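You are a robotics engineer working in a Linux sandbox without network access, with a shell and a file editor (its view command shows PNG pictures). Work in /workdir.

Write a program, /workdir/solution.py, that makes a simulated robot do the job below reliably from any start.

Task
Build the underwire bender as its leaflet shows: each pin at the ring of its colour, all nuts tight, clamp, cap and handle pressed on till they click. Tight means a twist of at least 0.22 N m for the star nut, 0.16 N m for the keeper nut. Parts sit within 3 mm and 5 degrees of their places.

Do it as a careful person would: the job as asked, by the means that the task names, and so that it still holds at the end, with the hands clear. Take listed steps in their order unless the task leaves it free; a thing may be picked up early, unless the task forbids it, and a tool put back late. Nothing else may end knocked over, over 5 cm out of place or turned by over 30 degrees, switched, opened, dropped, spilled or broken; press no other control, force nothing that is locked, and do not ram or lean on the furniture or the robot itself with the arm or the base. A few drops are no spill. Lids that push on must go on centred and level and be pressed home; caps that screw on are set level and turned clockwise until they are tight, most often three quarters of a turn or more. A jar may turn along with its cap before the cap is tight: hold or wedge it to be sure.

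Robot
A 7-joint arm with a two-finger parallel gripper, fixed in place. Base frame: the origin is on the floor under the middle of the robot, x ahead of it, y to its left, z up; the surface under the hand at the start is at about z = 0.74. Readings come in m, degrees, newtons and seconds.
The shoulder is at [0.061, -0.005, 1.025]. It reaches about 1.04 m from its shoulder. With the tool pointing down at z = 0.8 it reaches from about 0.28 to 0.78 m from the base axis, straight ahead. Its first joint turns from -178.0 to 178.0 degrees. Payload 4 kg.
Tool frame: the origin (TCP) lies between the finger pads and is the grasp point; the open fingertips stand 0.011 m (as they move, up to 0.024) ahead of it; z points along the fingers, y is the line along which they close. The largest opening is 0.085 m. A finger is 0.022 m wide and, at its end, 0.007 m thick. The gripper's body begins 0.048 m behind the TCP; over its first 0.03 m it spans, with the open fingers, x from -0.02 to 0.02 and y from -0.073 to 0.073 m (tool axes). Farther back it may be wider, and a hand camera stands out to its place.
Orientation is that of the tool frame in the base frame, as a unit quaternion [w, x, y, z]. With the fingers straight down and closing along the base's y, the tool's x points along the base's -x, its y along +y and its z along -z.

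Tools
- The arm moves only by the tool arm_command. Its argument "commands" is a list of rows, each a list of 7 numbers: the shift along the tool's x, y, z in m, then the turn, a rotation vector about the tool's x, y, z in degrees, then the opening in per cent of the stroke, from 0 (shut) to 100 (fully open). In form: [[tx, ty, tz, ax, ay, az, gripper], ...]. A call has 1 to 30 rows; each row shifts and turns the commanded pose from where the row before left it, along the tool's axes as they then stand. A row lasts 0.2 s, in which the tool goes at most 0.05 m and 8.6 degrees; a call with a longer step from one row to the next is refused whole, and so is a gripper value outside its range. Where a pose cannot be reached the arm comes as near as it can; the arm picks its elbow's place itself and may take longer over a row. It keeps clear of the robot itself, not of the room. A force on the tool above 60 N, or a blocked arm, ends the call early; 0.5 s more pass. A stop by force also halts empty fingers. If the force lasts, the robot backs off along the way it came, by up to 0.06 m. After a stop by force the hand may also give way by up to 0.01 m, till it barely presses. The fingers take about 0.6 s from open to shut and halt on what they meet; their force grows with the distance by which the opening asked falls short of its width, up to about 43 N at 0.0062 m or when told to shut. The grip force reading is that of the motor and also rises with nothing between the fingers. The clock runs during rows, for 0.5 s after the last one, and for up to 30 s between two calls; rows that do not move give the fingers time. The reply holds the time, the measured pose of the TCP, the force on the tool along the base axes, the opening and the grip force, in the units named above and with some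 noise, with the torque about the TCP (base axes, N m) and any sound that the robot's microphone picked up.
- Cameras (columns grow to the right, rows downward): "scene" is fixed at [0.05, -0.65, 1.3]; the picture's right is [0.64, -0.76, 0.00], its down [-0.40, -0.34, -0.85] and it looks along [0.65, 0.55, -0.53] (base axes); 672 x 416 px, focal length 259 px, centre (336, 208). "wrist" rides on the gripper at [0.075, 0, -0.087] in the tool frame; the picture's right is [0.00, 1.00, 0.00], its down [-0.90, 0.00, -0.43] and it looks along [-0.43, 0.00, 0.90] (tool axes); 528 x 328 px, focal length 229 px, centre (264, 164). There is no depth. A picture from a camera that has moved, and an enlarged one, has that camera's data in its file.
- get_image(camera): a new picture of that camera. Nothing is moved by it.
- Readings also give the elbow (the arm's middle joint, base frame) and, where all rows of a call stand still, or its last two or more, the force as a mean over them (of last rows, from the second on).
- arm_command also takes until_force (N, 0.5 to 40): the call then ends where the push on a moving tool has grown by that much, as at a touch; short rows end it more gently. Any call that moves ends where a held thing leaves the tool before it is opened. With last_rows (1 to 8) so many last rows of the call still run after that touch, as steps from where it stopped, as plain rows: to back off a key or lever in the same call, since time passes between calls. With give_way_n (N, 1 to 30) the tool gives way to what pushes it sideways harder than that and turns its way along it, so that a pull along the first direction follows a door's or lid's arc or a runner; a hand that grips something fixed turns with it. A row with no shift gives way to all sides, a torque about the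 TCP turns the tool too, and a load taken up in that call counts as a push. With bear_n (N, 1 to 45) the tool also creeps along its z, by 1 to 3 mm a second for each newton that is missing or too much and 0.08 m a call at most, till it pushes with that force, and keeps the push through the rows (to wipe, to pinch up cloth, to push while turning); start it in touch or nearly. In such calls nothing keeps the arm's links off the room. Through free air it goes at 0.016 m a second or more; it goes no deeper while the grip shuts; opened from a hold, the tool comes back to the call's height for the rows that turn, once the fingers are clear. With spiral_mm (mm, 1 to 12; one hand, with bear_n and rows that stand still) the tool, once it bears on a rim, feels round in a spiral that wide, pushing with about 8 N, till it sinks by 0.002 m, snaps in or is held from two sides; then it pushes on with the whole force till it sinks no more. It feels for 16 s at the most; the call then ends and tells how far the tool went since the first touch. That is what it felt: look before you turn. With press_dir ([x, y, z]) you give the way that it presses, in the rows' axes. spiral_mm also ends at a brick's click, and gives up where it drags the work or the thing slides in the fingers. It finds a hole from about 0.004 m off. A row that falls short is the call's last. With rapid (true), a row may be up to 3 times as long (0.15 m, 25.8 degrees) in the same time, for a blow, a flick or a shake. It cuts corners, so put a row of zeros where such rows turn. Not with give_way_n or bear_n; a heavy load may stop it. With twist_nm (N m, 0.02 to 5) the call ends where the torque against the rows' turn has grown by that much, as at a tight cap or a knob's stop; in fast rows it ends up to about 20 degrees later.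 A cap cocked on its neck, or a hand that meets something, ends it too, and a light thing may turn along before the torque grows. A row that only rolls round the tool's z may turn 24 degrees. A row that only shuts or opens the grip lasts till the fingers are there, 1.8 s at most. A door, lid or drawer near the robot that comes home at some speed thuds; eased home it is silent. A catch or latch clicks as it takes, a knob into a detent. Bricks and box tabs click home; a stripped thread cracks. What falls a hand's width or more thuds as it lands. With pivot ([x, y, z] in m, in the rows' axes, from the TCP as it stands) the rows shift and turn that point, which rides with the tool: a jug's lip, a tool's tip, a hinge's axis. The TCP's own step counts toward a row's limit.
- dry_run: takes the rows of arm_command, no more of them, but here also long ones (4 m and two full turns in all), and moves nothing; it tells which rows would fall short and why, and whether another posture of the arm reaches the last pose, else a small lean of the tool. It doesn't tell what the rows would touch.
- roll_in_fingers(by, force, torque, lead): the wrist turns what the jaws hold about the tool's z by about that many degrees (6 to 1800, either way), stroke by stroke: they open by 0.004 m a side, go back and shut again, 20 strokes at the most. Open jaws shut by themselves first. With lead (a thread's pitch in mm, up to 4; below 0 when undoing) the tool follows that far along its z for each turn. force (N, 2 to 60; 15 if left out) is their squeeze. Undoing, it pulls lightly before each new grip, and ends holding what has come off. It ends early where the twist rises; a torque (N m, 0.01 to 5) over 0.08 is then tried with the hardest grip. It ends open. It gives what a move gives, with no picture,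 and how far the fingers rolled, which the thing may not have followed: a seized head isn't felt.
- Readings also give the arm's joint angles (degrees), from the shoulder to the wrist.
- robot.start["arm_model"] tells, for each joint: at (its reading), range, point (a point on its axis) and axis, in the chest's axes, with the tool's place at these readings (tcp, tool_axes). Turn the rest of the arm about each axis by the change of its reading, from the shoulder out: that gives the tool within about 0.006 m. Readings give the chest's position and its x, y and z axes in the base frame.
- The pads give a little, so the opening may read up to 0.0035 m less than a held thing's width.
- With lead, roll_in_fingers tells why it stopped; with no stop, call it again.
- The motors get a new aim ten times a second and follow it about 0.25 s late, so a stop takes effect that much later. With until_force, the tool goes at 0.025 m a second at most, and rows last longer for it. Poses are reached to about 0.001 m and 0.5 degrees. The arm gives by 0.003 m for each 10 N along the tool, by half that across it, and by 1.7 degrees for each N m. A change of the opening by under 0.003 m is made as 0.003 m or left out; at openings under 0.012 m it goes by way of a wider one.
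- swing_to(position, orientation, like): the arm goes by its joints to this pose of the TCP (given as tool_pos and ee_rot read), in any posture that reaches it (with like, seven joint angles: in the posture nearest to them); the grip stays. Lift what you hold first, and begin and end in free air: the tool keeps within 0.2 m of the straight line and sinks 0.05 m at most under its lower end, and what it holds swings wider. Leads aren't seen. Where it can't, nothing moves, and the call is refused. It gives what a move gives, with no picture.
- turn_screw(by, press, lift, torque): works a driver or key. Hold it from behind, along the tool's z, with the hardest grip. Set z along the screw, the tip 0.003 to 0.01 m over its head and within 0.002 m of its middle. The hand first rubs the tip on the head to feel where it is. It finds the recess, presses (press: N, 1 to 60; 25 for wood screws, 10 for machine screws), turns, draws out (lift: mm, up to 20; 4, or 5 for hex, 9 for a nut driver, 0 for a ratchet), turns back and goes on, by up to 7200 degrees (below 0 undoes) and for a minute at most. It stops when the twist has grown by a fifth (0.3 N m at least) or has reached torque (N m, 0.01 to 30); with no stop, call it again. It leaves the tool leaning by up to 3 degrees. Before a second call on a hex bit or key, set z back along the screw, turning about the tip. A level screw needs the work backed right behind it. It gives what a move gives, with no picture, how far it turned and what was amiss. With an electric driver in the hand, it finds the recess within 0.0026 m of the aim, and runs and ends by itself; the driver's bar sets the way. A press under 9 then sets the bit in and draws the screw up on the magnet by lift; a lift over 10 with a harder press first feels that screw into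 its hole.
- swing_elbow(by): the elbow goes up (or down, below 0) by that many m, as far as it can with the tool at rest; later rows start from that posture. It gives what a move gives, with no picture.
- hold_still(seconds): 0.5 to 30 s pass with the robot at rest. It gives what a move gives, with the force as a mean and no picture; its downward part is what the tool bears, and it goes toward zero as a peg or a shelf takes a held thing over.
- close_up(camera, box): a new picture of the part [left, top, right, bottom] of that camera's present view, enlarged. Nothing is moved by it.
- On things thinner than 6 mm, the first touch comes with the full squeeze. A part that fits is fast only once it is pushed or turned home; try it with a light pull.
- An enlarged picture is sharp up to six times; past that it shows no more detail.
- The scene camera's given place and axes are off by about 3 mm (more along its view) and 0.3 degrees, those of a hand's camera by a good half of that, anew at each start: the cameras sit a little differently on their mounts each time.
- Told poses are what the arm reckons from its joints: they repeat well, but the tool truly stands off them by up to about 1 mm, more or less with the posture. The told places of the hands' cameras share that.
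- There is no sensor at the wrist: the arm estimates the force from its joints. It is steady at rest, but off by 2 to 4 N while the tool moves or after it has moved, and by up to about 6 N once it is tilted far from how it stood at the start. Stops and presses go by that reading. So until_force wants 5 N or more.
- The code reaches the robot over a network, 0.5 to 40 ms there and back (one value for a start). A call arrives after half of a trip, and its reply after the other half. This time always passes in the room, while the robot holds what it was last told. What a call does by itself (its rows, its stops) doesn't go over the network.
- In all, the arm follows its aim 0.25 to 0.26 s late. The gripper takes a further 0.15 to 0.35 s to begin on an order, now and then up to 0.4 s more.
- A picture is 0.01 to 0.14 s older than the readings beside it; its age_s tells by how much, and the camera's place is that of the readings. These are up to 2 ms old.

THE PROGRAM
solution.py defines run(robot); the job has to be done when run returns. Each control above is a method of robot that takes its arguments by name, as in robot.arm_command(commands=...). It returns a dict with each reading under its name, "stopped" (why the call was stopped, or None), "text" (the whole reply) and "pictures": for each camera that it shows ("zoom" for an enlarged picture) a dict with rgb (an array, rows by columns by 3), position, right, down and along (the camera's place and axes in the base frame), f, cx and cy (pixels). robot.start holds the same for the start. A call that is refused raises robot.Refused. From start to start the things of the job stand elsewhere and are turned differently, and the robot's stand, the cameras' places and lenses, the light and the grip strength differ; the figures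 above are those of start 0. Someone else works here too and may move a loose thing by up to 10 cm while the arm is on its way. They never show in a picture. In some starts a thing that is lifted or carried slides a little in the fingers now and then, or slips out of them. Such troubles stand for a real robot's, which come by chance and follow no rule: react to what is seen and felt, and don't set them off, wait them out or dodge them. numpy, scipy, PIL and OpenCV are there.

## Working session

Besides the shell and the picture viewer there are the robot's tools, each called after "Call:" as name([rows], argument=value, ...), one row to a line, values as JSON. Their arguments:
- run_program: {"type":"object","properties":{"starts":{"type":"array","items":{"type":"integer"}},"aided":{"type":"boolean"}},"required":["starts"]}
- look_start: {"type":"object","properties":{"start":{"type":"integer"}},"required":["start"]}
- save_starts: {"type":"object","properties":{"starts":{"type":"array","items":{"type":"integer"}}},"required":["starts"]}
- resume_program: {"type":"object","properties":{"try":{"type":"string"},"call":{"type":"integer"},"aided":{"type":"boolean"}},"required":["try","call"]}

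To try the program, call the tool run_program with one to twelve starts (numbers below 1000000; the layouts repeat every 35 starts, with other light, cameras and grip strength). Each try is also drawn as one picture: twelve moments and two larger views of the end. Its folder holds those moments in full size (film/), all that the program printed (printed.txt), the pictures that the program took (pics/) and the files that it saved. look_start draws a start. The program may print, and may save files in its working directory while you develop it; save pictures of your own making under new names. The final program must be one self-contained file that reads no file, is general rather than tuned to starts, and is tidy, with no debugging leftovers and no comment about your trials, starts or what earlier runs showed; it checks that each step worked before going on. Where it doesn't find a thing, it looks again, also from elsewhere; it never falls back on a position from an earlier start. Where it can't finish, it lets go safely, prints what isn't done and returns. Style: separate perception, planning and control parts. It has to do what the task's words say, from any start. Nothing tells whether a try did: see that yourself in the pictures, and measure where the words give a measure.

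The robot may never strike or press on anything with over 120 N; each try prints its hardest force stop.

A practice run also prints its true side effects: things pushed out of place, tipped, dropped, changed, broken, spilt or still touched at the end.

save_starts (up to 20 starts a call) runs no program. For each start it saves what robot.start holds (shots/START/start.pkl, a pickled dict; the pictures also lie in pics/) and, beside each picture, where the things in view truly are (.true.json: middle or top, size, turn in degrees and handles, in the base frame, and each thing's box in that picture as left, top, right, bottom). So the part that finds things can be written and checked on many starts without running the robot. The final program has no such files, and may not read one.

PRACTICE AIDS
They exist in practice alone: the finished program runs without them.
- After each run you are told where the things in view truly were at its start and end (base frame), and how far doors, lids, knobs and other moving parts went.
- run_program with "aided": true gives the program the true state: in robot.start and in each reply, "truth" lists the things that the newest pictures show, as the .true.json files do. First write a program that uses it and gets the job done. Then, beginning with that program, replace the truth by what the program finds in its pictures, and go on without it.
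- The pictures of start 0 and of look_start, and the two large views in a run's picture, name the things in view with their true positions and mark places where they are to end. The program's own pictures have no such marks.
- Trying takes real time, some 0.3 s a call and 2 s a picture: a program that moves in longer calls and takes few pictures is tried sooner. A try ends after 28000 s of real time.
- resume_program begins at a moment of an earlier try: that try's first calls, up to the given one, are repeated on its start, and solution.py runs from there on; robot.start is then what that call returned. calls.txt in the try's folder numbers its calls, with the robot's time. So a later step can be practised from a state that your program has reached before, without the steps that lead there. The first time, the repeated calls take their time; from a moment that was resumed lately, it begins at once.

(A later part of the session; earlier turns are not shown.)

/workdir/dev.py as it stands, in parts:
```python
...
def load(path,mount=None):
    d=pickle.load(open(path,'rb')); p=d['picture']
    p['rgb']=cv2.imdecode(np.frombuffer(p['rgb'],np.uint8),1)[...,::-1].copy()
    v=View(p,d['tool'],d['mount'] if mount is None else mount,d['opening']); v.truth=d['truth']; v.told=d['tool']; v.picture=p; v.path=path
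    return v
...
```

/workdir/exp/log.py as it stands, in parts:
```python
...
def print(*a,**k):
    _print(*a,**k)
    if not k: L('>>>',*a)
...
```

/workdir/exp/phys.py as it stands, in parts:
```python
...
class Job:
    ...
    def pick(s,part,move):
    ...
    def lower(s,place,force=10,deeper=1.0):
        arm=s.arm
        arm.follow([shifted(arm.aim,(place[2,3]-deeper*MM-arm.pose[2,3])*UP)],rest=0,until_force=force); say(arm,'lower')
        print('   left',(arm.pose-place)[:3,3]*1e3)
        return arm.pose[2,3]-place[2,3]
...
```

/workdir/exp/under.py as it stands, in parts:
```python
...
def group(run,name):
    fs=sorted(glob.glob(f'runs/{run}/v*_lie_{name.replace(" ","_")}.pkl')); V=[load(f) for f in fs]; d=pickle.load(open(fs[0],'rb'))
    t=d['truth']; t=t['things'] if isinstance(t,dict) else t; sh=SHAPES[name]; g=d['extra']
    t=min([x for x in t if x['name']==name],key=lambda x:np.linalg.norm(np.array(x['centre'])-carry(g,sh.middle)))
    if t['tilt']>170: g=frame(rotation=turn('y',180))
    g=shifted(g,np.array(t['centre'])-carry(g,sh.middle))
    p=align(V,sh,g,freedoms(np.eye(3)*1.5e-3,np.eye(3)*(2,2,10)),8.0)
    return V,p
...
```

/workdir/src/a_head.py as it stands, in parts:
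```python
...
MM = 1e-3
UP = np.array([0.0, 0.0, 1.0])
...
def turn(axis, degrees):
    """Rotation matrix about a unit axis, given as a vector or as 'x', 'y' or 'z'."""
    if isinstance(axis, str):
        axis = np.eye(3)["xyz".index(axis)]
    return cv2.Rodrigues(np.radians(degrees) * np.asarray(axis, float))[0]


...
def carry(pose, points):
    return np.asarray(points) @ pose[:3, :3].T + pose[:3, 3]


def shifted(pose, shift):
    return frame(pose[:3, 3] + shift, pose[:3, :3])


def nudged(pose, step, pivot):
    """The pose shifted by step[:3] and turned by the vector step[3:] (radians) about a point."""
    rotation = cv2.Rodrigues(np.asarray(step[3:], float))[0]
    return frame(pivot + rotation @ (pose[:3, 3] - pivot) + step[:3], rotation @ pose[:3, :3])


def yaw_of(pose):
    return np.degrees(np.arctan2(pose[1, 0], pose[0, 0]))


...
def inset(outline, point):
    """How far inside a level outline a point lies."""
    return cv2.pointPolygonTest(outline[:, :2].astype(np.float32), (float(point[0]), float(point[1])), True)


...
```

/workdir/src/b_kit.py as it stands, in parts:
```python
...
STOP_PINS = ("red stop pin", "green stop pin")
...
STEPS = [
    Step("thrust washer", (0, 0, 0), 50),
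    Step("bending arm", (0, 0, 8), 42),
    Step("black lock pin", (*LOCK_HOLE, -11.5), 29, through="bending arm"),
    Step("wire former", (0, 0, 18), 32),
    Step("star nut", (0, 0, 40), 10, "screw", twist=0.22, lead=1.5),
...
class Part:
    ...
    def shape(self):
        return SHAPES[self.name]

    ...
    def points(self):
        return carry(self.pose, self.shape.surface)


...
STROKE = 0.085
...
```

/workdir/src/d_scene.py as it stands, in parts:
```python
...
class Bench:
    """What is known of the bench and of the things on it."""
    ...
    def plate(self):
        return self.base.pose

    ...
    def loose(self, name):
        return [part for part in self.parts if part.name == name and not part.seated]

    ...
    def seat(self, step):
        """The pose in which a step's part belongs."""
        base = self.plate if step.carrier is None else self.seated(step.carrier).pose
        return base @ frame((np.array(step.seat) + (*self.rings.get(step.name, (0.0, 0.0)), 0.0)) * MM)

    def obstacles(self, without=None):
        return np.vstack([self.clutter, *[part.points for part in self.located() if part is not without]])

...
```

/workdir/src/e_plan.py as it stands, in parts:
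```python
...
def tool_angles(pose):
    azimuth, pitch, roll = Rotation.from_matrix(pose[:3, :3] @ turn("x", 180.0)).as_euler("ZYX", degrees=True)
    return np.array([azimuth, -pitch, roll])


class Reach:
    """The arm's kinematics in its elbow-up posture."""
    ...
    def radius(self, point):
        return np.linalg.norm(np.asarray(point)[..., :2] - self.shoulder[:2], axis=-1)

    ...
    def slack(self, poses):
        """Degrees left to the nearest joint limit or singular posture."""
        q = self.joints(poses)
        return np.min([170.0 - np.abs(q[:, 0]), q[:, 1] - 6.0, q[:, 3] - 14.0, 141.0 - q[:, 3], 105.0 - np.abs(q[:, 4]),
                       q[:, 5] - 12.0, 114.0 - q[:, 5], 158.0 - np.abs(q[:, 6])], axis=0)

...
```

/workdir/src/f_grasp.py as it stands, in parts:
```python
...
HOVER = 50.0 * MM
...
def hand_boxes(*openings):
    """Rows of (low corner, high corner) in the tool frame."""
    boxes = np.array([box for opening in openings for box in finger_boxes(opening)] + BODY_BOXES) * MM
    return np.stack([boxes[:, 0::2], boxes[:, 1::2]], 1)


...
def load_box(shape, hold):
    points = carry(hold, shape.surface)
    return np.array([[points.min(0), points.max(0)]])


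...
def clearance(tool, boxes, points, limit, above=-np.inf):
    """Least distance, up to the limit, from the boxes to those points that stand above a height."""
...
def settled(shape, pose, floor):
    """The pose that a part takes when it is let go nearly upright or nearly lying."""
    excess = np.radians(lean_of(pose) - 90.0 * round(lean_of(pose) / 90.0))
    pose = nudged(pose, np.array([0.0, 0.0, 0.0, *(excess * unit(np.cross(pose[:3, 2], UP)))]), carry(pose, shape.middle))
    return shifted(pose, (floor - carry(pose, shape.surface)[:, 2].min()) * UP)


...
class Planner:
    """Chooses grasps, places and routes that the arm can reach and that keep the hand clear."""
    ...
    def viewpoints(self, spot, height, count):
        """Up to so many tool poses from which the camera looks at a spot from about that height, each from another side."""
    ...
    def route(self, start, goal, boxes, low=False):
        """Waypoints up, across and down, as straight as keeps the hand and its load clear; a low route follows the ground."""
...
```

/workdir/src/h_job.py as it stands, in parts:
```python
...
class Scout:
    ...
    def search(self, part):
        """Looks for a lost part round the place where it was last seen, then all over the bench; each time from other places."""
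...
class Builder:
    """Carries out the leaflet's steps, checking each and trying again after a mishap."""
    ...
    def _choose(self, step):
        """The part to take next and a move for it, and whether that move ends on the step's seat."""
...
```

```bash
cd /workdir; cat src/d_scene.py
```

```text
CLOSE_SLACK = 2.0       # gloss makes colours less sure from close by


def tint_of(rgb, white):
    """Lightness, redness and yellowness of colours, against the colour of the bench."""
    tones = np.sqrt((rgb + 4.0) / (np.asarray(white, np.float32) + 4.0))
    red, green, blue = tones[..., 0], tones[..., 1], tones[..., 2]
    lightness = (red + green + blue) / 3.0
    return np.stack([lightness, (red - green) / (lightness + 0.3), ((red + green) / 2.0 - blue) / (lightness + 0.3)], -1)


def likeness(tints, wanted, slack=1.0):
    """From 0 to 1: how well colours match an entry of TINTS, whose leeways the slack widens.

    Dark things take on some of the hue of what they mirror.
    """
    lightness, leeway, *hue = wanted
    hue_leeway = 0.009 + 0.25 * np.hypot(*hue) + 0.25 * max(0.64 - lightness, 0.0)
    misfit = ((tints[..., 0] - lightness) / leeway) ** 2 + ((tints[..., 1:] - hue) ** 2).sum(-1) / hue_leeway ** 2
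    return np.exp(-0.5 * misfit / slack ** 2).astype(np.float32)


def bare(tints):
    """1 for the colours of the bench top and of the tape on it, in light or shade."""
    plain = (np.hypot(tints[..., 1], tints[..., 2]) < 0.035) & (tints[..., 0] > 0.62)
    return (plain | (likeness(tints, TAPE_TINT) > 0.3)).astype(np.float32)


def bench_colour(views, plate):
    """The usual colour of the bench top round the plate."""
    x, y = np.mgrid[-0.4:0.4:0.01, -0.2:0.1:0.01].reshape(2, -1)
    points = np.column_stack([x, y, np.full(len(x), -PLATE_THICKNESS)])
    points = carry(plate, points[((points < PLATE.box[0] - 0.02) | (points > PLATE.box[1] + 0.02))[:, :2].any(1)])
    return np.median(np.vstack([sample(view.rgb, view.project(points[view.shows(points)])) for view in views]), 0)


def colour_support(views, white, name, pose, slack):
    """How well the visible surface of a part at that pose has the part's colour."""
    shape, found = SHAPES[name], []
    for view in views:
        points = shape.spots[~shape.blocks(shape.spots, carry(inverse(pose), view.eye), 0.8 * MM)]
        points = carry(pose, points)
        pixels = view.project(points[view.shows(points)])
        found.append(likeness(tint_of(sample(view.smooth, pixels), white), TINTS[name], slack))
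    found = np.concatenate(found)
    return float(found.sum() / (len(found) + 10.0))


def attitudes(name, tumbled):
    """Poses in which a thing may rest on a level floor, with its middle over the origin; a stop pin may stand in a hole."""
    shape, rotations = SHAPES[name], [np.eye(3)]
    if name == "leaflet":
        return [frame(3.5 * MM * UP, turn("x", 90.0 - LEAFLET_LEAN))]
    if shape.is_round and (tumbled or shape.size[2] > 2.0 * shape.size[0]):
        rotations.append(turn("y", 90.0))
    if tumbled and name not in REVERSIBLE:
        rotations += [turn("y", lean) for lean in (180.0, *TIPPED_LEANS.get(name, ()))]
    poses = [frame(-(rotation @ shape.middle), rotation) for rotation in rotations]
    poses = [shifted(pose, (0.2 * MM - carry(pose, shape.surface)[:, 2].min()) * UP) for pose in poses]
    return poses * tumbled + [frame(-SHANK_LENGTH * UP)] if name in STOP_PINS else poses


def resting_freedom(shape, pose, spread):
    """How a resting part's pose may differ from a guess: level things stay level, lying ones may lean."""
    if shape.is_round and abs(pose[2, 2]) > 0.9:
        return on_bench(spread, 0.0, 0.6 * MM)
    if shape.is_round:
        return on_bench(spread, 6.0, spread) + freedoms(turns=[8.0 * unit(np.cross(pose[:3, 2], UP))])
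    return on_bench(spread, 4.0, 0.6 * MM)


def leaning(shape, pose):
    """Poses in which a resting thing is raised at one side, with its lowest point as low as before."""
    lying = shape.is_round and abs(pose[2, 2]) < 0.5
    axes = [unit(np.cross(pose[:3, 2], UP))] if lying else [pose[:3, 0], pose[:3, 1]]
    floor = carry(pose, shape.surface)[:, 2].min()
    poses = [nudged(pose, np.array([0.0, 0.0, 0.0, *(slope * axis)]), carry(pose, shape.middle))
             for axis in axes for slope in np.radians([-40.0, -25.0, -12.0, 12.0, 25.0, 40.0])]
    return [shifted(tipped, (floor - carry(tipped, shape.surface)[:, 2].min()) * UP) for tipped in poses]


def plan_outline(shape, rest, step):
    """Points and tangents of the edges that a resting thing shows from above, at their commonest height."""
    points, tangents = shape.edges(carry(inverse(rest), 10.0 * UP), step)
    points, tangents = carry(rest, points), tangents @ rest[:3, :3].T
    beside = cKDTree(points[:, :2]).query_ball_point(points[:, :2], 1.5 * MM + step)
    topmost = np.array([points[others, 2].max() for others in beside]) < points[:, 2] + 3.0 * MM
    near = (np.abs(points[:, 2, None] - points[:, 2]) < 3.0 * MM) & topmost & (points[:, 2] < points[:, 2].min() + 0.1)
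    main = near[near.sum(1).argmax()]
    return points[main], tangents[main]


@dataclass(eq=False)
class Sighting:
    score: float
    name: str
    pose: np.ndarray

    @property
    def middle(self):
        return carry(self.pose, SHAPES[self.name].middle)


def rate(views, white, name, pose, freedom=None, reach=3.0, slack=1.0):
    """A guess fitted to the pictures and rated by its edges and its colour; bright metal on its side may mirror any colour."""
    shape = SHAPES[name]
    views = [view for view in views if view.shows(carry(pose, shape.spots[:20])).any()]
    if not views:
        return Sighting(0.0, name, pose)
    pose = align(views, shape, pose, freedom or resting_freedom(shape, pose, 3.0 * MM), reach)
    if name in REVERSIBLE and pose[2, 2] < -0.1:
        pose = pose @ frame(shape.size[2] * UP, turn("y", 180.0))
    mirrored = MIRRORING.get(name, 0.0) * (abs(pose[2, 2]) < 0.9)
    colour = mirrored + (1.0 - mirrored) * colour_support(views, white, name, pose, slack)
    return Sighting(edge_support(views, shape, pose) * colour ** 0.5, name, pose)


def refine(view, white, name, pose):
    """A resting part's pose from a close picture; it may have rolled or turned a little."""
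    def best(shifts, yaws):
        guesses = [nudged(pose, np.array([x, y, 0.0, 0.0, 0.0, np.radians(yaw)]), carry(pose, SHAPES[name].middle))
                   for x in shifts for y in shifts for yaw in yaws]
        return max((rate([view], white, name, guess, on_bench(3.0 * MM, 3.0, 0.4 * MM), 10.0, CLOSE_SLACK) for guess in guesses),
                   key=lambda seen: seen.score)

    seen = best([0.0], [0.0])
    return seen if seen.score > 0.6 else best((0.0, -4.0 * MM, 4.0 * MM), (0.0, -8.0, 8.0) if abs(pose[2, 2]) < 0.9 else [0.0])


class Finder:
    """Looks for things of known shape and colour in a few views of a patch of the bench."""

    def __init__(self, views, bench, low, high, close=False):
        self.views, self.bench, self.close = views, bench, close
        self.charts = [Chart(bench.origin, low, high, cell / (1 + close)) for cell in (1.5 * MM, 3.0 * MM)]
        self.tints = [tint_of(view.smooth, bench.white) for view in views]
        self.slack, self.known = CLOSE_SLACK if close else 1.0, {}

    def colour(self, chart, test, level):
        """From 0 to 1 for each cell: whether all views pass a test of their tints at that height."""
        layers = (chart.lay(view, np.log1p(8.0 * test(tints)), level) for view, tints in zip(self.views, self.tints))
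        return np.expm1(chart.merge(self.views, layers, level, 0.001)) / 8.0

    def _guesses(self, name, rest, floor, count, tumbled):
        """Poses at which a thing's outline and colour match best from above; if it tumbled, the outline counts more."""
        shape, rest = SHAPES[name], shifted(rest, floor * UP)
        chart = self.charts[int(shape.size.max() > 0.06)]
        room = self.bench.room(chart, floor)
        if not room.any():
            return []
        chart = chart.around(room, 0.03 + shape.size.max() / 2.0) if floor else chart
        points, tangents = plan_outline(shape, rest, chart.cell / 2.0)
        level, body = points[:, 2].mean(), carry(rest, shape.spots)
        grain = chart.grain(self.views, level)
        colour = self.colour(chart, lambda tints: likeness(tints, TINTS[name], self.slack), level - 2.0 * MM)
        turns = 1 if shape.is_round and abs(rest[2, 2]) > 0.9 else int(4.5 * np.abs(points[:, :2]).max() / chart.cell)
        best, yaws = np.zeros(chart.size[::-1], np.float32), np.zeros(chart.size[::-1], np.float32)
        for yaw in np.arange(turns) * 360.0 / turns:
            rotation = turn("z", yaw)
            outline = answer(grain, stencil(points @ rotation.T, tangents @ rotation.T, chart.cell))
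            patch = np.maximum(cv2.filter2D(colour, -1, footprint(body @ rotation.T, chart.cell)), 0.0)
            score = (0.02 + outline) * (0.15 + patch) if tumbled else (0.1 + outline) * (0.05 + patch)
            yaws[score > best] = yaw
            best = np.maximum(best, score)
        leeway = int(max(0.2 * shape.size.max() * bool(floor), 3.0 * MM) / chart.cell)
        best *= ndimage.binary_dilation(self.bench.room(chart, floor), iterations=leeway)
        return [frame(chart.points(cell), chart.origin[:3, :3] @ turn("z", yaws[cell[::-1]])) @ rest
                for cell in peaks(best, count, 5)]

    def _rate(self, name, pose, freedom):
        """A fitted guess; it counts in full only if it is well in sight in more than one view."""
        seen = rate(self.views, self.bench.white, name, pose, freedom, 8.0 if self.close else 3.0, self.slack)
        spots = carry(seen.pose, SHAPES[name].spots[:40])
        seen.score *= min(sum(view.shows(spots).mean() for view in self.views) / 1.5, 1.0)
        return seen

    def _resting(self, name, floor, tumbled):
        """Sightings of a thing that rests squarely at that height over the bench."""
        shape, rise = SHAPES[name], freedoms([3.0 * MM * UP] * (tumbled and floor not in (0.0, PLATE_THICKNESS)))
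        count = 2 if self.close or rise else 12 if name in LOOK_ALIKES + ("leaflet",) else 5
        guesses = [guess for rest in attitudes(name, tumbled) for guess in self._guesses(name, rest, floor, count, tumbled)]
        guesses += [nudged(guess, np.array([0.0, 0.0, 0.0, 0.0, 0.0, np.pi]), carry(guess, shape.middle))
                    for guess in guesses if abs(guess[2, 2]) < 0.3 and name not in REVERSIBLE]
        return [self._rate(name, guess, resting_freedom(shape, guess, 3.0 * MM) + rise) for guess in guesses]

    def _tipped(self, sighting):
        """The sighting, or a clearly better one nearby in which the thing leans on something."""
        shape, best, chance = SHAPES[sighting.name], sighting, np.random.default_rng(0)
        swings = np.minimum(np.degrees(16.0 * MM / np.maximum(np.roll(shape.size, 1), np.roll(shape.size, 2))), 25.0)

        def freedom(pose):
            return np.array(freedoms(3.0 * MM * np.eye(3), (pose[:3, :3] * swings).T))

        def better(guess):
            return max(best, self._rate(best.name, guess, list(0.7 * freedom(guess))), key=lambda seen: seen.score)

        for guess in leaning(shape, sighting.pose):
            best = better(guess)
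        for scale in np.geomspace(1.0, 0.3, 36):
            best = better(nudged(best.pose, scale * chance.normal(size=6) @ freedom(best.pose), best.middle))
        return best if best.score > 1.08 * sighting.score else sighting

    def _toppled(self, sighting):
        """Sightings of a round thing at the same place, on its side and turned every way."""
        name, shape = sighting.name, SHAPES[sighting.name]
        floor = max(carry(sighting.pose, shape.surface)[:, 2].min(), self.bench.z)
        guesses = [flat(*sighting.middle[:2], floor, yaw) @ rest
                   for rest in attitudes(name, True) if abs(rest[2, 2]) < 0.9 for yaw in range(0, 360, 30)]
        return [self._rate(name, guess, resting_freedom(shape, guess, 3.0 * MM)) for guess in guesses]

    def _likeliest(self, sightings, count):
        """The best sightings, each at another place."""
        chosen = []
        for seen in sorted(sightings, key=lambda seen: -0.1 * seen.score - self.bench.plausible(seen)):
            if len(chosen) < count and all(np.linalg.norm(seen.middle - other.middle) > 10.0 * MM for other in chosen):
                chosen.append(seen)
        return chosen

    def sightings(self, name, tumbled, hint=None):
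        """Where a thing may be: as the kit is laid out or, if it may have tumbled, anyhow and on anything."""
        if name not in self.known:
            floors = (0.0, *LEDGES) if tumbled else (RACK_HEIGHT * (name in STOP_PINS),)
            found = [seen for floor in floors for seen in self._resting(name, floor, tumbled)]
            if hint is not None:
                found.append(self._rate(name, hint, on_bench(3.0 * MM, 3.0, 2.0 * MM)))
            if tumbled and SHAPES[name].is_round:
                striking = self._likeliest(found, 1) if self.close else self._likeliest(found, 4) + found[:2]
                found += [other for seen in striking for other in self._toppled(seen)]
            tippable = [seen for seen in found if name in PINCHES and (tumbled or abs(seen.pose[2, 2]) < 0.3)]
            self.known[name] = found + [self._tipped(seen) for seen in self._likeliest(tippable, 1 + tumbled)]
        return self.known[name]

    def rule_out(self, name, place):
        self.known[name] = [seen for seen in self.known[name] if np.linalg.norm((seen.middle - place)[:2]) > 12.0 * MM]

    def bench_top(self):
        """Corners of the area that has the bench's colour."""
        chart = self.charts[1]
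        plain = ndimage.binary_opening(self.colour(chart, bare, 0.0) > 0.5, iterations=2)
        return chart.points(cv2.convexHull(np.argwhere(plain)[:, ::-1].astype(np.int32))[:, 0])

    def clutter(self):
        """Points on whatever stands on the bench and is none of the known things.

        A column is solid up to the height at which some view sees past it, to the bench or to a known thing.
        """
        chart, behind = self.charts[1], []
        for view, tints in zip(self.views, self.tints):
            mask = bare(tints)
            for points in (part.points for part in self.bench.located()):
                points = points[carry(inverse(view.pose), points)[:, 2] > 0.02]
                if len(points):
                    outline = cv2.convexHull(np.round(view.project(points)).astype(np.int32))
                    cv2.fillConvexPoly(mask, outline, 1.0)
                    cv2.polylines(mask, [outline], True, 1.0, 7)
            behind.append(cv2.medianBlur(mask, 5) * view.clear)
        solid = ndimage.binary_erosion(self.bench.room(chart, 0.0), iterations=2, border_value=1)
        found = []
        for level in np.arange(4.0 * MM, 0.15, 5.0 * MM):
            seen = sum(chart.lay(view, view.clear, level) > 0.99 for view in self.views)
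            free = sum(chart.lay(view, mask, level) > 0.5 for view, mask in zip(self.views, behind))
            above = solid & (free == 0) & (seen > 0)
            shell = solid & ~ndimage.binary_erosion(above) if found else above & False
            found.append(chart.points(np.argwhere(shell)[:, ::-1], level - 5.0 * MM))
            solid = above
        tall = np.argwhere(solid)[:, ::-1]
        return np.vstack(found + [chart.points(tall, level) for level in np.arange(0.145, 0.25, 0.02)])


class Bench:
    """What is known of the bench and of the things on it."""
    SURE = 0.28

    def __init__(self, plate):
        self.base = Part("base plate", plate, seated=True)
        self.parts = [self.base, Part("leaflet"), Part("pin rack")] + [Part(step.name) for step in STEPS]
        self.white, self.top, self.rings = None, None, {}
        self.clutter, self.mistakes = np.empty((0, 3)), []

    @property
    def plate(self):
        return self.base.pose

    @property
    def origin(self):
        return shifted(self.plate, -PLATE_THICKNESS * UP)

    @property
    def z(self):
        return self.origin[2, 3]

    def located(self):
        return [part for part in self.parts if part.pose is not None]

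    def loose(self, name):
        return [part for part in self.parts if part.name == name and not part.seated]

    def seated(self, name):
        return next(part for part in self.parts if part.name == name and part.seated)

    def seat(self, step):
        """The pose in which a step's part belongs."""
        base = self.plate if step.carrier is None else self.seated(step.carrier).pose
        return base @ frame((np.array(step.seat) + (*self.rings.get(step.name, (0.0, 0.0)), 0.0)) * MM)

    def obstacles(self, without=None):
        return np.vstack([self.clutter, *[part.points for part in self.located() if part is not without]])

    def room(self, chart, floor):
        """The cells of a chart at which a thing could rest at about that height: on the bench top or on a known thing."""
        room = np.zeros(chart.size[::-1], np.uint8)
        if floor == 0.0:
            chart.fill(room, self.top, 1)
        for part in self.located():
            points = part.points
            if part.name == "leaflet" if floor else part.seated and part is not self.base:
                continue
            if floor:
                points = points[np.abs(points[:, 2] - self.z - floor) < 5.5 * MM]
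                points = points[~part.shape.contains(carry(inverse(part.pose), points + 3.0 * MM * UP), 0.0)]
            if len(points):
                chart.fill(room, points, int(floor > 0.0))
        return room > 0

    def screen(self, view, without=None):
        """Tells a view which known things may hide others."""
        view.screens[1:] = [(part.shape, part.pose) for part in self.located() if part is not without]
        return view

    def account_for(self, view):
        """Tells a view where it shows known things and print, so that these do not pass for a lost part."""
        self.screen(view)
        known = np.zeros(view.novelty.shape, np.uint8)
        rim, _ = along(np.vstack([self.top, self.top[:1]])[:, :2], self.z, 2.0 * MM)
        marks = [(rim[view.shows(rim)], 4.0 * MM)]
        for part in self.located():
            view.relief = np.maximum(view.relief, view.heights(part.points, self.z, 4.0 * MM))
            marks.append((carry(part.pose, visible_edges(view, part.shape, part.pose, 2.5)[0]), 1.0 * MM))
            if part.name in PRINT:
                points = carry(part.pose, PRINT[part.name][0] * MM)
                marks.append((points[view.shows(points)], PRINT[part.name][1] * MM))
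        for points, radius in marks:
            for pixel, point in zip(np.round(view.project(points)).astype(int).tolist(), points):
                cv2.circle(known, pixel, int(max(radius / view.pixel_size(point), 1.0) + 0.5), 1, -1)
        view.novelty = 1.0 - 0.85 * known.astype(np.float32)
        return view

    def _bears(self, sighting):
        """Whether a part rests on the bench or the plate, not sunk into them, or else is balanced on other things."""
        points = carry(sighting.pose, SHAPES[sighting.name].surface[::3])
        in_plate = sighting.name not in PINS and PLATE.contains(carry(inverse(self.plate), points), 4.0 * MM).any()
        if in_plate or points[:, 2].min() < self.z - 6.0 * MM:
            return False
        under = points - 5.0 * MM * UP
        feet = np.vstack([under[other.shape.contains(carry(inverse(other.pose), under), 0.0)]
                          for other in self.located() if other.name != "leaflet"])
        if under[:, 2].min() < self.z + 2.0 * MM or np.any(feet[:, 2] < self.plate[2, 3]):
            return True
        return len(feet) > 0 and inset(cv2.convexHull(feet[:, :2].astype(np.float32))[:, 0], sighting.middle) > -4.0 * MM

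    def plausible(self, sighting):
        """A sighting's score, lowered where the thing is unlikely to be; 0 off the bench, in the air or inside a known thing."""
        middle, points = sighting.middle, carry(sighting.pose, SHAPES[sighting.name].spots)
        if sighting.name in PINCHES and (inset(self.top, middle) < 0.0 or not self._bears(sighting)):
            return 0.0
        for other in self.located():
            inside = other.shape.contains(carry(inverse(other.pose), points), MM)
            if inside.mean() > 0.15 or np.linalg.norm(other.middle - middle) < 10.0 * MM:
                return 0.0
        doubts = sum(name == sighting.name and np.linalg.norm(place - middle) < 20.0 * MM for name, place in self.mistakes)
        was_found = all(part.last_seen is not None for part in self.loose(sighting.name) if part.pose is None)
        doubts += was_found and np.any(np.linalg.norm(self.clutter - middle, axis=1) < 10.0 * MM)
        reach = np.interp(carry(inverse(self.plate), middle)[0], (-0.53, -0.46, 0.42, 0.47), (0.6, 1.0, 1.0, 0.6))
        return sighting.score * reach * 0.7 ** doubts

    def find_missing(self, finder, tumbled):
        """Looks for all things whose place is unknown, the most striking ones first."""
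        for names in [[name] for name in TINTS if name not in LOOK_ALIKES] + [LOOK_ALIKES]:
            missing = [part for part in self.parts if part.name in names and part.pose is None]
            for view in finder.views:
                self.screen(view)
            found = [seen for name in sorted({part.name for part in missing})
                     for seen in finder.sightings(name, tumbled and name in PINCHES)]
            while missing:
                found = [sighting for sighting in found if any(part.name == sighting.name for part in missing)]
                best = max(found, key=self.plausible, default=None)
                if best is None or self.plausible(best) < self.SURE:
                    break
                part = next(part for part in missing if part.name == best.name)
                part.pose, part.doubtful = best.pose, tumbled or 10.0 < abs(lean_of(best.pose) - 90.0) < 80.0
                missing.remove(part)
                if len(self.clutter):
                    self.clutter = self.clutter[cKDTree(part.points[:, :2]).query(self.clutter[:, :2])[0] > 12.0 * MM]

    def recheck(self, views):
        """Forgets the place of each loose thing that the views should show there and don't."""
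        for part in self.located():
            if part.seated or part.name == "leaflet":
                continue
            spots = carry(part.pose, part.shape.spots[:40])
            showing = [view for view in views if self.screen(view, part).shows(spots).mean() > 0.8
                       and unit(view.eye - part.middle)[2] > 0.75]
            if len(showing) > 1:
                seen = rate(showing, self.white, part.name, part.pose, slack=1.5)
                part.last_seen, part.pose = part.middle, seen.pose if seen.score > self.SURE else None

    def find_rings(self, views):
        """Notes at which of the plate's holes the ring of each stop pin's colour is painted."""
        redness = []
        for hole in STOP_HOLES:
            points = carry(self.plate, np.column_stack([arc(*hole, 7.5), np.zeros(49)]) * MM)
            colours = [sample(view.smooth, view.project(points[view.shows(points)])) for view in views]
            redness.append(np.median(tint_of(np.vstack(colours), self.white)[:, 1]))
        for name in STOP_PINS:
            match = np.array(redness) / TINTS[name][2]
            if match.max() < 0.4:
                raise Trouble(f"the ring for the {name} is not in sight")
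            self.rings[name] = STOP_HOLES[match.argmax()]


def fit_hold(view, shape, hold):
    """A held part's pose in the tool frame, which may have slid along the pads, and how well the picture bears it out."""
    x, y, z = view.tool[:3, :3].T

    def fitted(guess, slide):
        pose = view.tool @ guess
        turns = [3.0 * y, 0.5 * x] + [2.0 * pose[:3, 2]] * (not shape.is_round)
        pose = align([view], shape, pose, freedoms([2.0 * MM * x, 0.7 * MM * y, slide * z], turns), 6.0)
        return inverse(view.tool) @ pose, edge_support([view], shape, pose)

    steady, free = fitted(hold, 0.1 * MM), fitted(hold, 2.0 * MM)
    if steady[1] < 0.55:
        steps = np.arange(-6.0, 7.0, 3.0) * MM
        slides = itertools.product(steps, steps + 3.0 * MM, np.radians([-10.0, 0.0, 10.0]))
        guesses = [nudged(hold, np.array([dx, 0.0, dz, 0.0, tilt, 0.0]), fingertip(view.opening) * UP) for dx, dz, tilt in slides]
        free = max([free] + [fitted(guess, 2.0 * MM) for guess in guesses], key=lambda fit: fit[1])
    slid = np.linalg.norm(carry(free[0], shape.middle) - carry(steady[0], shape.middle)) > 1.6 * MM
    return free if slid and free[1] > steady[1] + 0.03 else steady
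```

```bash
cd /workdir; cat > exp/r141.py <<'EOF'
from exp.plan import *
def restore(path):
    S=pickle.load(open(path,'rb')); B=Bench(S['parts'][0][1])
    for p,(n,pose,seated,last) in zip(B.parts,S['parts']): p.pose,p.seated,p.last_seen=pose,seated,last
    B.white,B.top,B.rings,B.clutter=S['white'],S['top'],S['rings'],S['clutter']
    return B,S
if __name__=='__main__':
  for run in('025_start36','029_start71'):
    B,S=restore(f'runs/{run}/state_step03.pkl'); s=pickle.load(open('shots/1/start.pkl','rb')); reach=Reach(s); pl=Planner(reach,B)
    sc=A(); sc.bench=B; sc.planner=pl; b=Builder(None,sc); step=STEPS[3]; p=B.loose(step.name)[0]
    print('plate',B.plate[:3,3],yaw_of(B.plate),'former',p.middle,yaw_of(p.pose),'leaflet',B.parts[1].middle,len(B.clutter))
    base=p.pose
    for dyaw in range(-30,31,10):
        p.pose=nudged(base,np.array([*(np.array([0.842,0.400])-carry(base,p.shape.middle)[:2]),0,0,0,np.radians(dyaw)]),carry(base,p.shape.middle)); b.staged=[]
        b._shove=lambda q:None
        try: q,m,direct=b._choose(step)
        except Trouble as e: print(dyaw,e); continue
        keep=q.pose; q.pose=None
        boxes=np.vstack([hand_boxes(m.pinch.width*MM),load_box(q.shape,m.hold)]); a=shifted(m.pick,0.026*UP); g=shifted(m.place,(step.entry*MM+0.022 if direct else 0.03)*UP)
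        try: pl.route(a,g,boxes,True); r='ok'
        except Trouble: r='NOROUTE'
        pts=B.obstacles()
        print(dyaw,q.name,direct,round(m.cost),np.round(tool_angles(m.pick)),m.pick[:3,3].round(3),r,'slack',reach.slack([shifted(m.pick,h*UP) for h in(0,.026,.05,.1,.15)]).round(0),'clear',[round(1e3*clearance(shifted(m.pick,h*UP),boxes,pts,0.03)) for h in(0,.026,.05,.1,.15)])
        q.pose=keep
EOF
python3 -m exp.r141; sed -n 1,256p src/a_head.py | sed -n 95,256p
```

```text
plate [0.62 0.09 0.76] -90.0523632838541 former [0.78 0.41 0.75] -149.01650975025666 leaflet [0.84 0.12 0.87] 7299
-30 wire former True 43 [-10.  45.  -0.] [0.84 0.4  0.78] NOROUTE slack [10. 10. 10.  8.  1.] clear [4, 4, 15, 21, 18]
-20 wire former True 36 [-10.  45.  -0.] [0.84 0.4  0.78] NOROUTE slack [ 9. 10.  9.  7. -0.] clear [6, 6, 15, 23, 19]
-10 wire former True 34 [-10.  45.  -0.] [0.84 0.41 0.78] NOROUTE slack [ 8.  9.  9.  6. -1.] clear [8, 8, 17, 25, 21]
0 wire former True 35 [-10.  45.  -0.] [0.84 0.41 0.78] NOROUTE slack [ 8.  9.  8.  6. -2.] clear [10, 10, 18, 26, 22]
10 wire former True 35 [180. -40.  -0.] [0.84 0.41 0.78] NOROUTE slack [15. 15. 15. 12.  5.] clear [5, 5, 5, 28, 27]
20 wire former False 32 [180. -40.  -0.] [0.84 0.41 0.78] NOROUTE slack [15. 15. 15. 12.  5.] clear [6, 6, 7, 29, 29]
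30 wire former True 46 [30. 35. -0.] [0.84 0.41 0.78] ok slack [20. 20. 19. 15.  9.] clear [2, 0, 0, 0, 14]
plate [0.62 0.09 0.76] -90.06126500531101 former [0.78 0.41 0.75] -148.20169470523282 leaflet [0.83 0.12 0.87] 6861
-30 wire former False 52 [-10.  55.  -0.] [0.84 0.4  0.77] ok slack [23. 24. 25. 25. 23.] clear [7, 11, 21, 23, 19]
-20 wire former True 34 [-10.  45.  -0.] [0.84 0.4  0.78] NOROUTE slack [ 9.  9.  9.  7. -0.] clear [7, 7, 15, 24, 20]
-10 wire former True 33 [-10.  45.  -0.] [0.84 0.41 0.78] NOROUTE slack [ 8.  9.  9.  6. -1.] clear [9, 9, 17, 26, 22]
0 wire former True 35 [-10.  45.  -0.] [0.84 0.41 0.78] NOROUTE slack [ 8.  9.  8.  6. -2.] clear [11, 11, 18, 27, 23]
10 wire former True 31 [180. -40.  -0.] [0.84 0.41 0.78] NOROUTE slack [15. 15. 15. 12.  5.] clear [6, 6, 6, 28, 28]
20 wire former True 47 [30. 35. -0.] [0.84 0.41 0.78] ok slack [20. 19. 18. 15.  8.] clear [2, 0, 0, 0, 13]
30 wire former True 42 [30. 35. -0.] [0.84 0.41 0.78] ok slack [20. 20. 19. 16.  9.] clear [2, 0, 0, 0, 15]
    return np.stack([x + radius * np.cos(angles), y + radius * np.sin(angles)], 1)


def rounded_hull(centres, radius):
    points = np.vstack([arc(x, y, radius) for x, y in centres]).astype(np.float32)
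    hull = cv2.convexHull(points)[:, 0].astype(float)
    return np.vstack([hull, hull[:1]])


def inset(outline, point):
    """How far inside a level outline a point lies."""
    return cv2.pointPolygonTest(outline[:, :2].astype(np.float32), (float(point[0]), float(point[1])), True)


def along(line, z, step):
    """Evenly spaced points and tangents on a level polyline."""
    lengths = np.linalg.norm(np.diff(line, axis=0), axis=1)
    run = np.concatenate([[0.0], np.cumsum(lengths)])
    count = max(int(run[-1] / step), 12)
    at = (np.arange(count) + 0.5) * run[-1] / count
    piece = np.searchsorted(run, at) - 1
    tangents = unit(np.diff(line, axis=0))[piece]
    points = line[piece] + tangents * (at - run[piece])[:, None]
    return np.column_stack([points, np.full(count, z)]), np.column_stack([tangents, np.zeros(count)])


class Turned:
    """A solid of revolution about an upright axis; profiles are (radius, height) in mm, bottom up."""

    def __init__(self, outer, bore=None, at=(0.0, 0.0), rims=None):
        self.outer = np.array(outer, float) * MM
        self.bore = None if bore is None else np.array(bore, float) * MM
        self.at = np.array(at, float) * MM
        self.rims = np.array(list(outer) + list(bore or []) if rims is None else rims, float) * MM
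        reach = self.outer[:, 0].max()
        self.box = np.array([[*(self.at - reach), self.outer[0, 1]], [*(self.at + reach), self.outer[-1, 1]]])

    def contains(self, points, skin):
        radius = np.hypot(points[..., 0] - self.at[0], points[..., 1] - self.at[1])
        z = points[..., 2]
        inside = (z > self.outer[0, 1] + skin) & (z < self.outer[-1, 1] - skin)
        inside &= radius < np.interp(z, self.outer[:, 1], self.outer[:, 0]) - skin
        if self.bore is not None:
            inside &= radius > np.interp(z, self.bore[:, 1], self.bore[:, 0], left=-1.0, right=-1.0) + skin
        return inside

    def edges(self, eye, step):
        found = [along(arc(*self.at, radius), z, step) for radius, z in self.rims]
        found += [self._horizon(index, eye, step) for index, corner in enumerate(self.outer)
                  if not (self.rims == corner).all(1).any()]
        toward = eye[:2] - self.at
        bearing = np.arctan2(toward[1], toward[0])
        for (r0, z0), (r1, z1) in zip(self.outer[:-1], self.outer[1:]):
            if z1 - z0 < 2.0 * MM:
                continue
            slope = (r1 - r0) / (z1 - z0)
            cosine = (r0 + slope * (eye[2] - z0)) / (np.linalg.norm(toward) + 1e-9)
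            if abs(cosine) > 0.95:
                continue
            count = max(int((z1 - z0) / step), 1)
            z = z0 + (np.arange(count) + 0.5) / count * (z1 - z0)
            for side in (-1.0, 1.0):
                angle = bearing + side * np.arccos(cosine)
                out = np.array([np.cos(angle), np.sin(angle)])
                points = np.column_stack([self.at + np.outer(r0 + slope * (z - z0), out), z])
                found.append((points, np.tile(unit(np.append(slope * out, 1.0)), (count, 1))))
        return found

    def _horizon(self, index, eye, step):
        """The stretches of a smooth corner's ring that are on the outline, between a face that shows and one that doesn't."""
        radius, z = self.outer[index]
        points, tangents = along(arc(*self.at, radius), z, step)
        sight = np.column_stack([((eye[:2] - points[:, :2]) * (points[:, :2] - self.at)).sum(1) / radius, eye[2] - points[:, 2]])
        profile = np.vstack([self.outer[0] * (0.0, 1.0), self.outer, self.outer[-1] * (0.0, 1.0)])
        below, above = (sight @ (rise, -run) > 0.0 for run, rise in np.diff(profile, axis=0)[index:index + 2])
        return points[below != above], tangents[below != above]


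class Slab:
    """A flat solid: a closed outline with holes (closed lines) between two heights, in mm."""

    def __init__(self, outline, low, high, holes=(), marks=()):
        self.lines = [np.array(line, float) * MM for line in (outline, *holes)]
        self.marks = [np.array(line, float) * MM for line in marks]
        self.low, self.high = low * MM, high * MM
        self.box = np.array([[*self.lines[0].min(0), self.low], [*self.lines[0].max(0), self.high]])
        self.grain = max(0.1 * MM, np.ptp(self.box, axis=0).max() / 1500.0)
        self.corner = self.box[0, :2] - 2 * self.grain

    @cached_property
    def depth(self):
        size = np.ceil((self.box[1, :2] - self.corner) / self.grain).astype(int) + 3
        mask = np.zeros(size[::-1], np.uint8)
        for index, line in enumerate(self.lines):
            cv2.fillPoly(mask, [np.round((line - self.corner) / self.grain).astype(np.int32)], int(index == 0))
        return (cv2.distanceTransform(mask, cv2.DIST_L2, 3) - 1.0) * self.grain

    def contains(self, points, skin):
        cell = np.round((points[..., :2] - self.corner) / self.grain).astype(int)
        depth = self.depth[np.clip(cell[..., 1], 0, self.depth.shape[0] - 1),
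                           np.clip(cell[..., 0], 0, self.depth.shape[1] - 1)]
        return (depth > skin) & (points[..., 2] > self.low + skin) & (points[..., 2] < self.high - skin)

    def edges(self, eye, step):
        found = [along(line, z, step) for line in self.lines for z in (self.low, self.high)]
        return found + [along(line, self.high, step) for line in self.marks]


class Shape:
    """A rigid thing made of solids, in its own frame (z up, origin under its axis)."""

    def __init__(self, *solids):
        self.solids = solids
        corners = np.vstack([solid.box for solid in solids])
        self.box = np.array([corners.min(0), corners.max(0)])
        self.middle = self.box.mean(0)
        self.size = self.box[1] - self.box[0]
        self.is_round = all(isinstance(solid, Turned) for solid in solids)

    @cached_property
    def surface(self):
        """Points on the surface: 2 mm apart, or more on large solids."""
        found = []
        for solid in self.solids:
            step = max(2.0 * MM, np.ptp(solid.box, axis=0).max() / 80.0)
            axes = [np.linspace(low + 0.2 * MM, high - 0.2 * MM, int((high - low) / step) + 2) for low, high in solid.box.T]
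            grid = np.stack(np.meshgrid(*axes, indexing="ij"), -1)
            inside = solid.contains(grid, 0.0)
            found.append(grid[inside & ~ndimage.binary_erosion(inside)])
        return np.vstack(found)

    @cached_property
    def spots(self):
        """A few hundred points scattered over the bulkiest solid, which bears the thing's colour."""
        bulk = max(self.solids, key=lambda solid: np.ptp(solid.box, axis=0).prod())
        return np.random.default_rng(0).permutation(self.surface[bulk.contains(self.surface, 0.0)])[:300]

    def contains(self, points, skin):
        return np.any([solid.contains(points, skin) for solid in self.solids], axis=0)

    def blocks(self, points, eye, skin=0.12 * MM):
        """Which of the points this shape hides from the eye."""
        hidden = np.zeros(len(points), bool)
        rays = eye - points
        rays = np.where(np.abs(rays) < 1e-9, 1e-9, rays)
        for solid in self.solids:
            ends = (solid.box[:, None] - points) / rays
            near, far = np.maximum(ends.min(0).max(1), 0.0), np.minimum(ends.max(0).min(1), 1.0)
            crossing = np.flatnonzero((near < far) & ~hidden)
            if len(crossing):
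                share = near[crossing, None] + np.outer((far - near)[crossing], np.linspace(0.0, 1.0, 40) ** 1.5)
                probes = points[crossing, None] + share[..., None] * rays[crossing, None]
                hidden[crossing] = solid.contains(probes, skin).any(1)
        return hidden

    def edges(self, eye, step):
        """Points and tangents of the edges and outlines that show from the eye."""
        found = [piece for solid in self.solids for piece in solid.edges(eye, step)]
        points, tangents = np.vstack([p for p, _ in found]), np.vstack([t for _, t in found])
        shown = ~self.blocks(points, eye)
        return points[shown], tangents[shown]
```

View /workdir/runs/034_start141/film/11_240s.png

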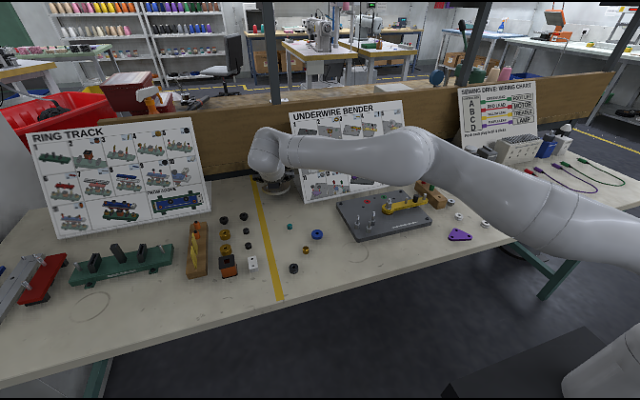

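```bash
cd /workdir; cat > exp/mv.py <<'EOF'
from exp.r141 import *
import re
files=sorted(f for f in glob.glob('runs/0[23]*_start*/state_step00.pkl') if int(f[5:8])>=25)
rng=np.random.default_rng(int(sys.argv[1])); n=ok=0; far=len(sys.argv)>3; T0=time.time()
while n<int(sys.argv[2]):
    f=files[rng.integers(len(files))]; i=int(re.search(r'start(\d+)',f).group(1))%35; k=int(rng.integers(17)); step=STEPS[k]
    d=rng.uniform(0.04,0.10)*turn('z',rng.uniform(0,360))[:,0]; dyaw=rng.uniform(-30,30)
    if step.name in STOP_PINS: continue
    try: B,S=restore(f)
    except Exception: continue
    if any(p.pose is None for p in B.parts): continue
    reach=Reach(pickle.load(open(f'shots/{i}/start.pkl','rb'))); pl=Planner(reach,B)
    sc=A(); sc.bench=B; sc.planner=pl; b=Builder(None,sc)
    for st in STEPS[:k]:
        p=B.loose(st.name)[0]; p.pose=B.seat(st); p.seated=True
    L=B.loose(step.name); p=L[0]
    for q in L[1:]: B.parts.remove(q)
    p.pose=nudged(p.pose,np.array([*d,0,0,np.radians(dyaw)]),p.middle)
    pts=B.obstacles(p); low=pts[pts[:,2]<B.z+0.03]
    if inset(B.top,p.middle)<0.03 or cKDTree(low[:,:2]).query(p.points[:,:2])[0].min()<0.008: continue
    tall=pts[pts[:,2]>B.z+0.08]
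    if far and cKDTree(tall[:,:2]).query(p.points[:,:2])[0].min()>0.09 and reach.radius(p.middle)<0.78: continue
    where=pf(B,p.middle) if 'pf' in globals() else p.middle; rad=reach.radius(p.middle); note=''; t0=time.time()
    home=pl.viewpoints(carry(B.origin,(0,0,0)),0.3,1)[0]; at=home
    V=pl.viewpoints(p.middle,0.155+0.5*p.shape.size.max(),3)
    if len(V)<2: note+=' VIEWS%d'%len(V)
    for v in V:
        try: pl.route(at,v,hand_boxes(STROKE)); at=v
        except Trouble: note+=' noview'; at=home
    def shove(q):
        global note
        sh=pl.shove(q)
        if sh is None: note+=' FAIL'; return
        pl.failures.append((q,sh.start)); note+=' shove'; q.pose=shifted(q.pose,sh.stroke)
    b._shove=shove
    for _ in range(9):
        try: q,m,direct=b._choose(step)
        except Trouble:
            if 'FAIL' in note: break
            continue
        note+=' '+('' if q is p else '['+q.name+']')+('D' if direct else 'S')+'%.0f'%m.cost
        try: pl.route(at,shifted(m.pick,HOVER*UP),hand_boxes(m.opening))
        except Trouble: note+=' NOROUTE-in'
        keep=q.pose; q.pose=None; at=shifted(m.place,(step.entry*MM+0.022 if direct else 0.03)*UP)
        try: pl.route(shifted(m.pick,0.026*UP),at,np.vstack([hand_boxes(m.pinch.width*MM),load_box(q.shape,m.hold)]),True)
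        except Trouble: note+=' NOROUTE-out'
        if direct: break
        q.pose=settled(q.shape,m.place@m.hold,B.z); b.staged.append(q); at=shifted(m.place,0.05*UP)
    else: note+=' LOOP'
    n+=1; good=not any(w in note for w in('FAIL','LOOP','NOROUTE')); ok+=good
    if not good or 'shove' in note or 'view' in note.lower(): print(n,f[5:-17],step.name,where,'r %.2f'%rad,note,'%.0fs'%(time.time()-t0),flush=True)
print(ok,'of',n,'%.0fs'%(time.time()-T0))
EOF
export OMP_NUM_THREADS=1 OPENBLAS_NUM_THREADS=1; (timeout 550 python3 -m exp.mv 1 150 > exp/mv1.txt 2>&1 &) ; timeout 550 python3 -m exp.mv 2 100 far > exp/mv2.txt 2>&1; sleep 5; cat exp/mv1.txt exp/mv2.txt
```

```text
24 029_start86 keeper plate [229.2 259.3 -12.5] r 0.79  FAIL 1s
52 025_start51 keeper plate [246.3 219.1 -12.4] r 0.76  shove D7 40s
65 025_start51 keeper plate [349.5 221.8 -12.4] r 0.79  shove D23 NOROUTE-out 37s
82 025_start51 keeper plate [246.9 257.7 -12.4] r 0.79  VIEWS1 FAIL 1s
93 031_start115 arm handle [359.9 240.6  -3.9] r 0.88  VIEWS0 S97 D0 4s
147 of 150 356s
3 030_start97 arm handle [392.4  66.3  -3.2] r 0.72  S41 NOROUTE-in D0 5s
10 028_start67 arm handle [215.1 242.1  -3.6] r 0.76  shove S39 D0 34s
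41 031_start115 arm handle [355.6 250.8  -3.9] r 0.89  VIEWS0 S33 D0 4s
45 029_start86 wire former [-286.2  225.6   -5.4] r 0.80  D13 NOROUTE-out 2s
48 025_start54 arm handle [223.1 202.7  -3.7] r 0.82  shove S37 D0 38s
53 031_start124 arm handle [308.7 272.   -3.4] r 0.91  VIEWS0 S28 D0 3s
55 030_start102 arm handle [200.2 237.6  -3.2] r 0.75  FAIL 25s
61 025_start36 arm handle [351.  197.8  -3.6] r 0.80  S89 NOROUTE-out S30 D0 10s
70 030_start104 arm handle [267.7 273.9  -3.4] r 0.79  VIEWS1 S32 S30 D0 9s
76 030_start104 arm handle [334.  169.9  -3.4] r 0.69  S20 NOROUTE-in NOROUTE-out S30 D0 15s
77 030_start100 arm handle [227.  235.7  -4.1] r 0.70  FAIL 35s
84 025_start36 wire former [-296.5  213.6   -4.9] r 0.86  S46 NOROUTE-out D1 4s
93 028_start67 wire former [-283.1  232.9   -5.2] r 0.83  S30 NOROUTE-out D1 5s
```

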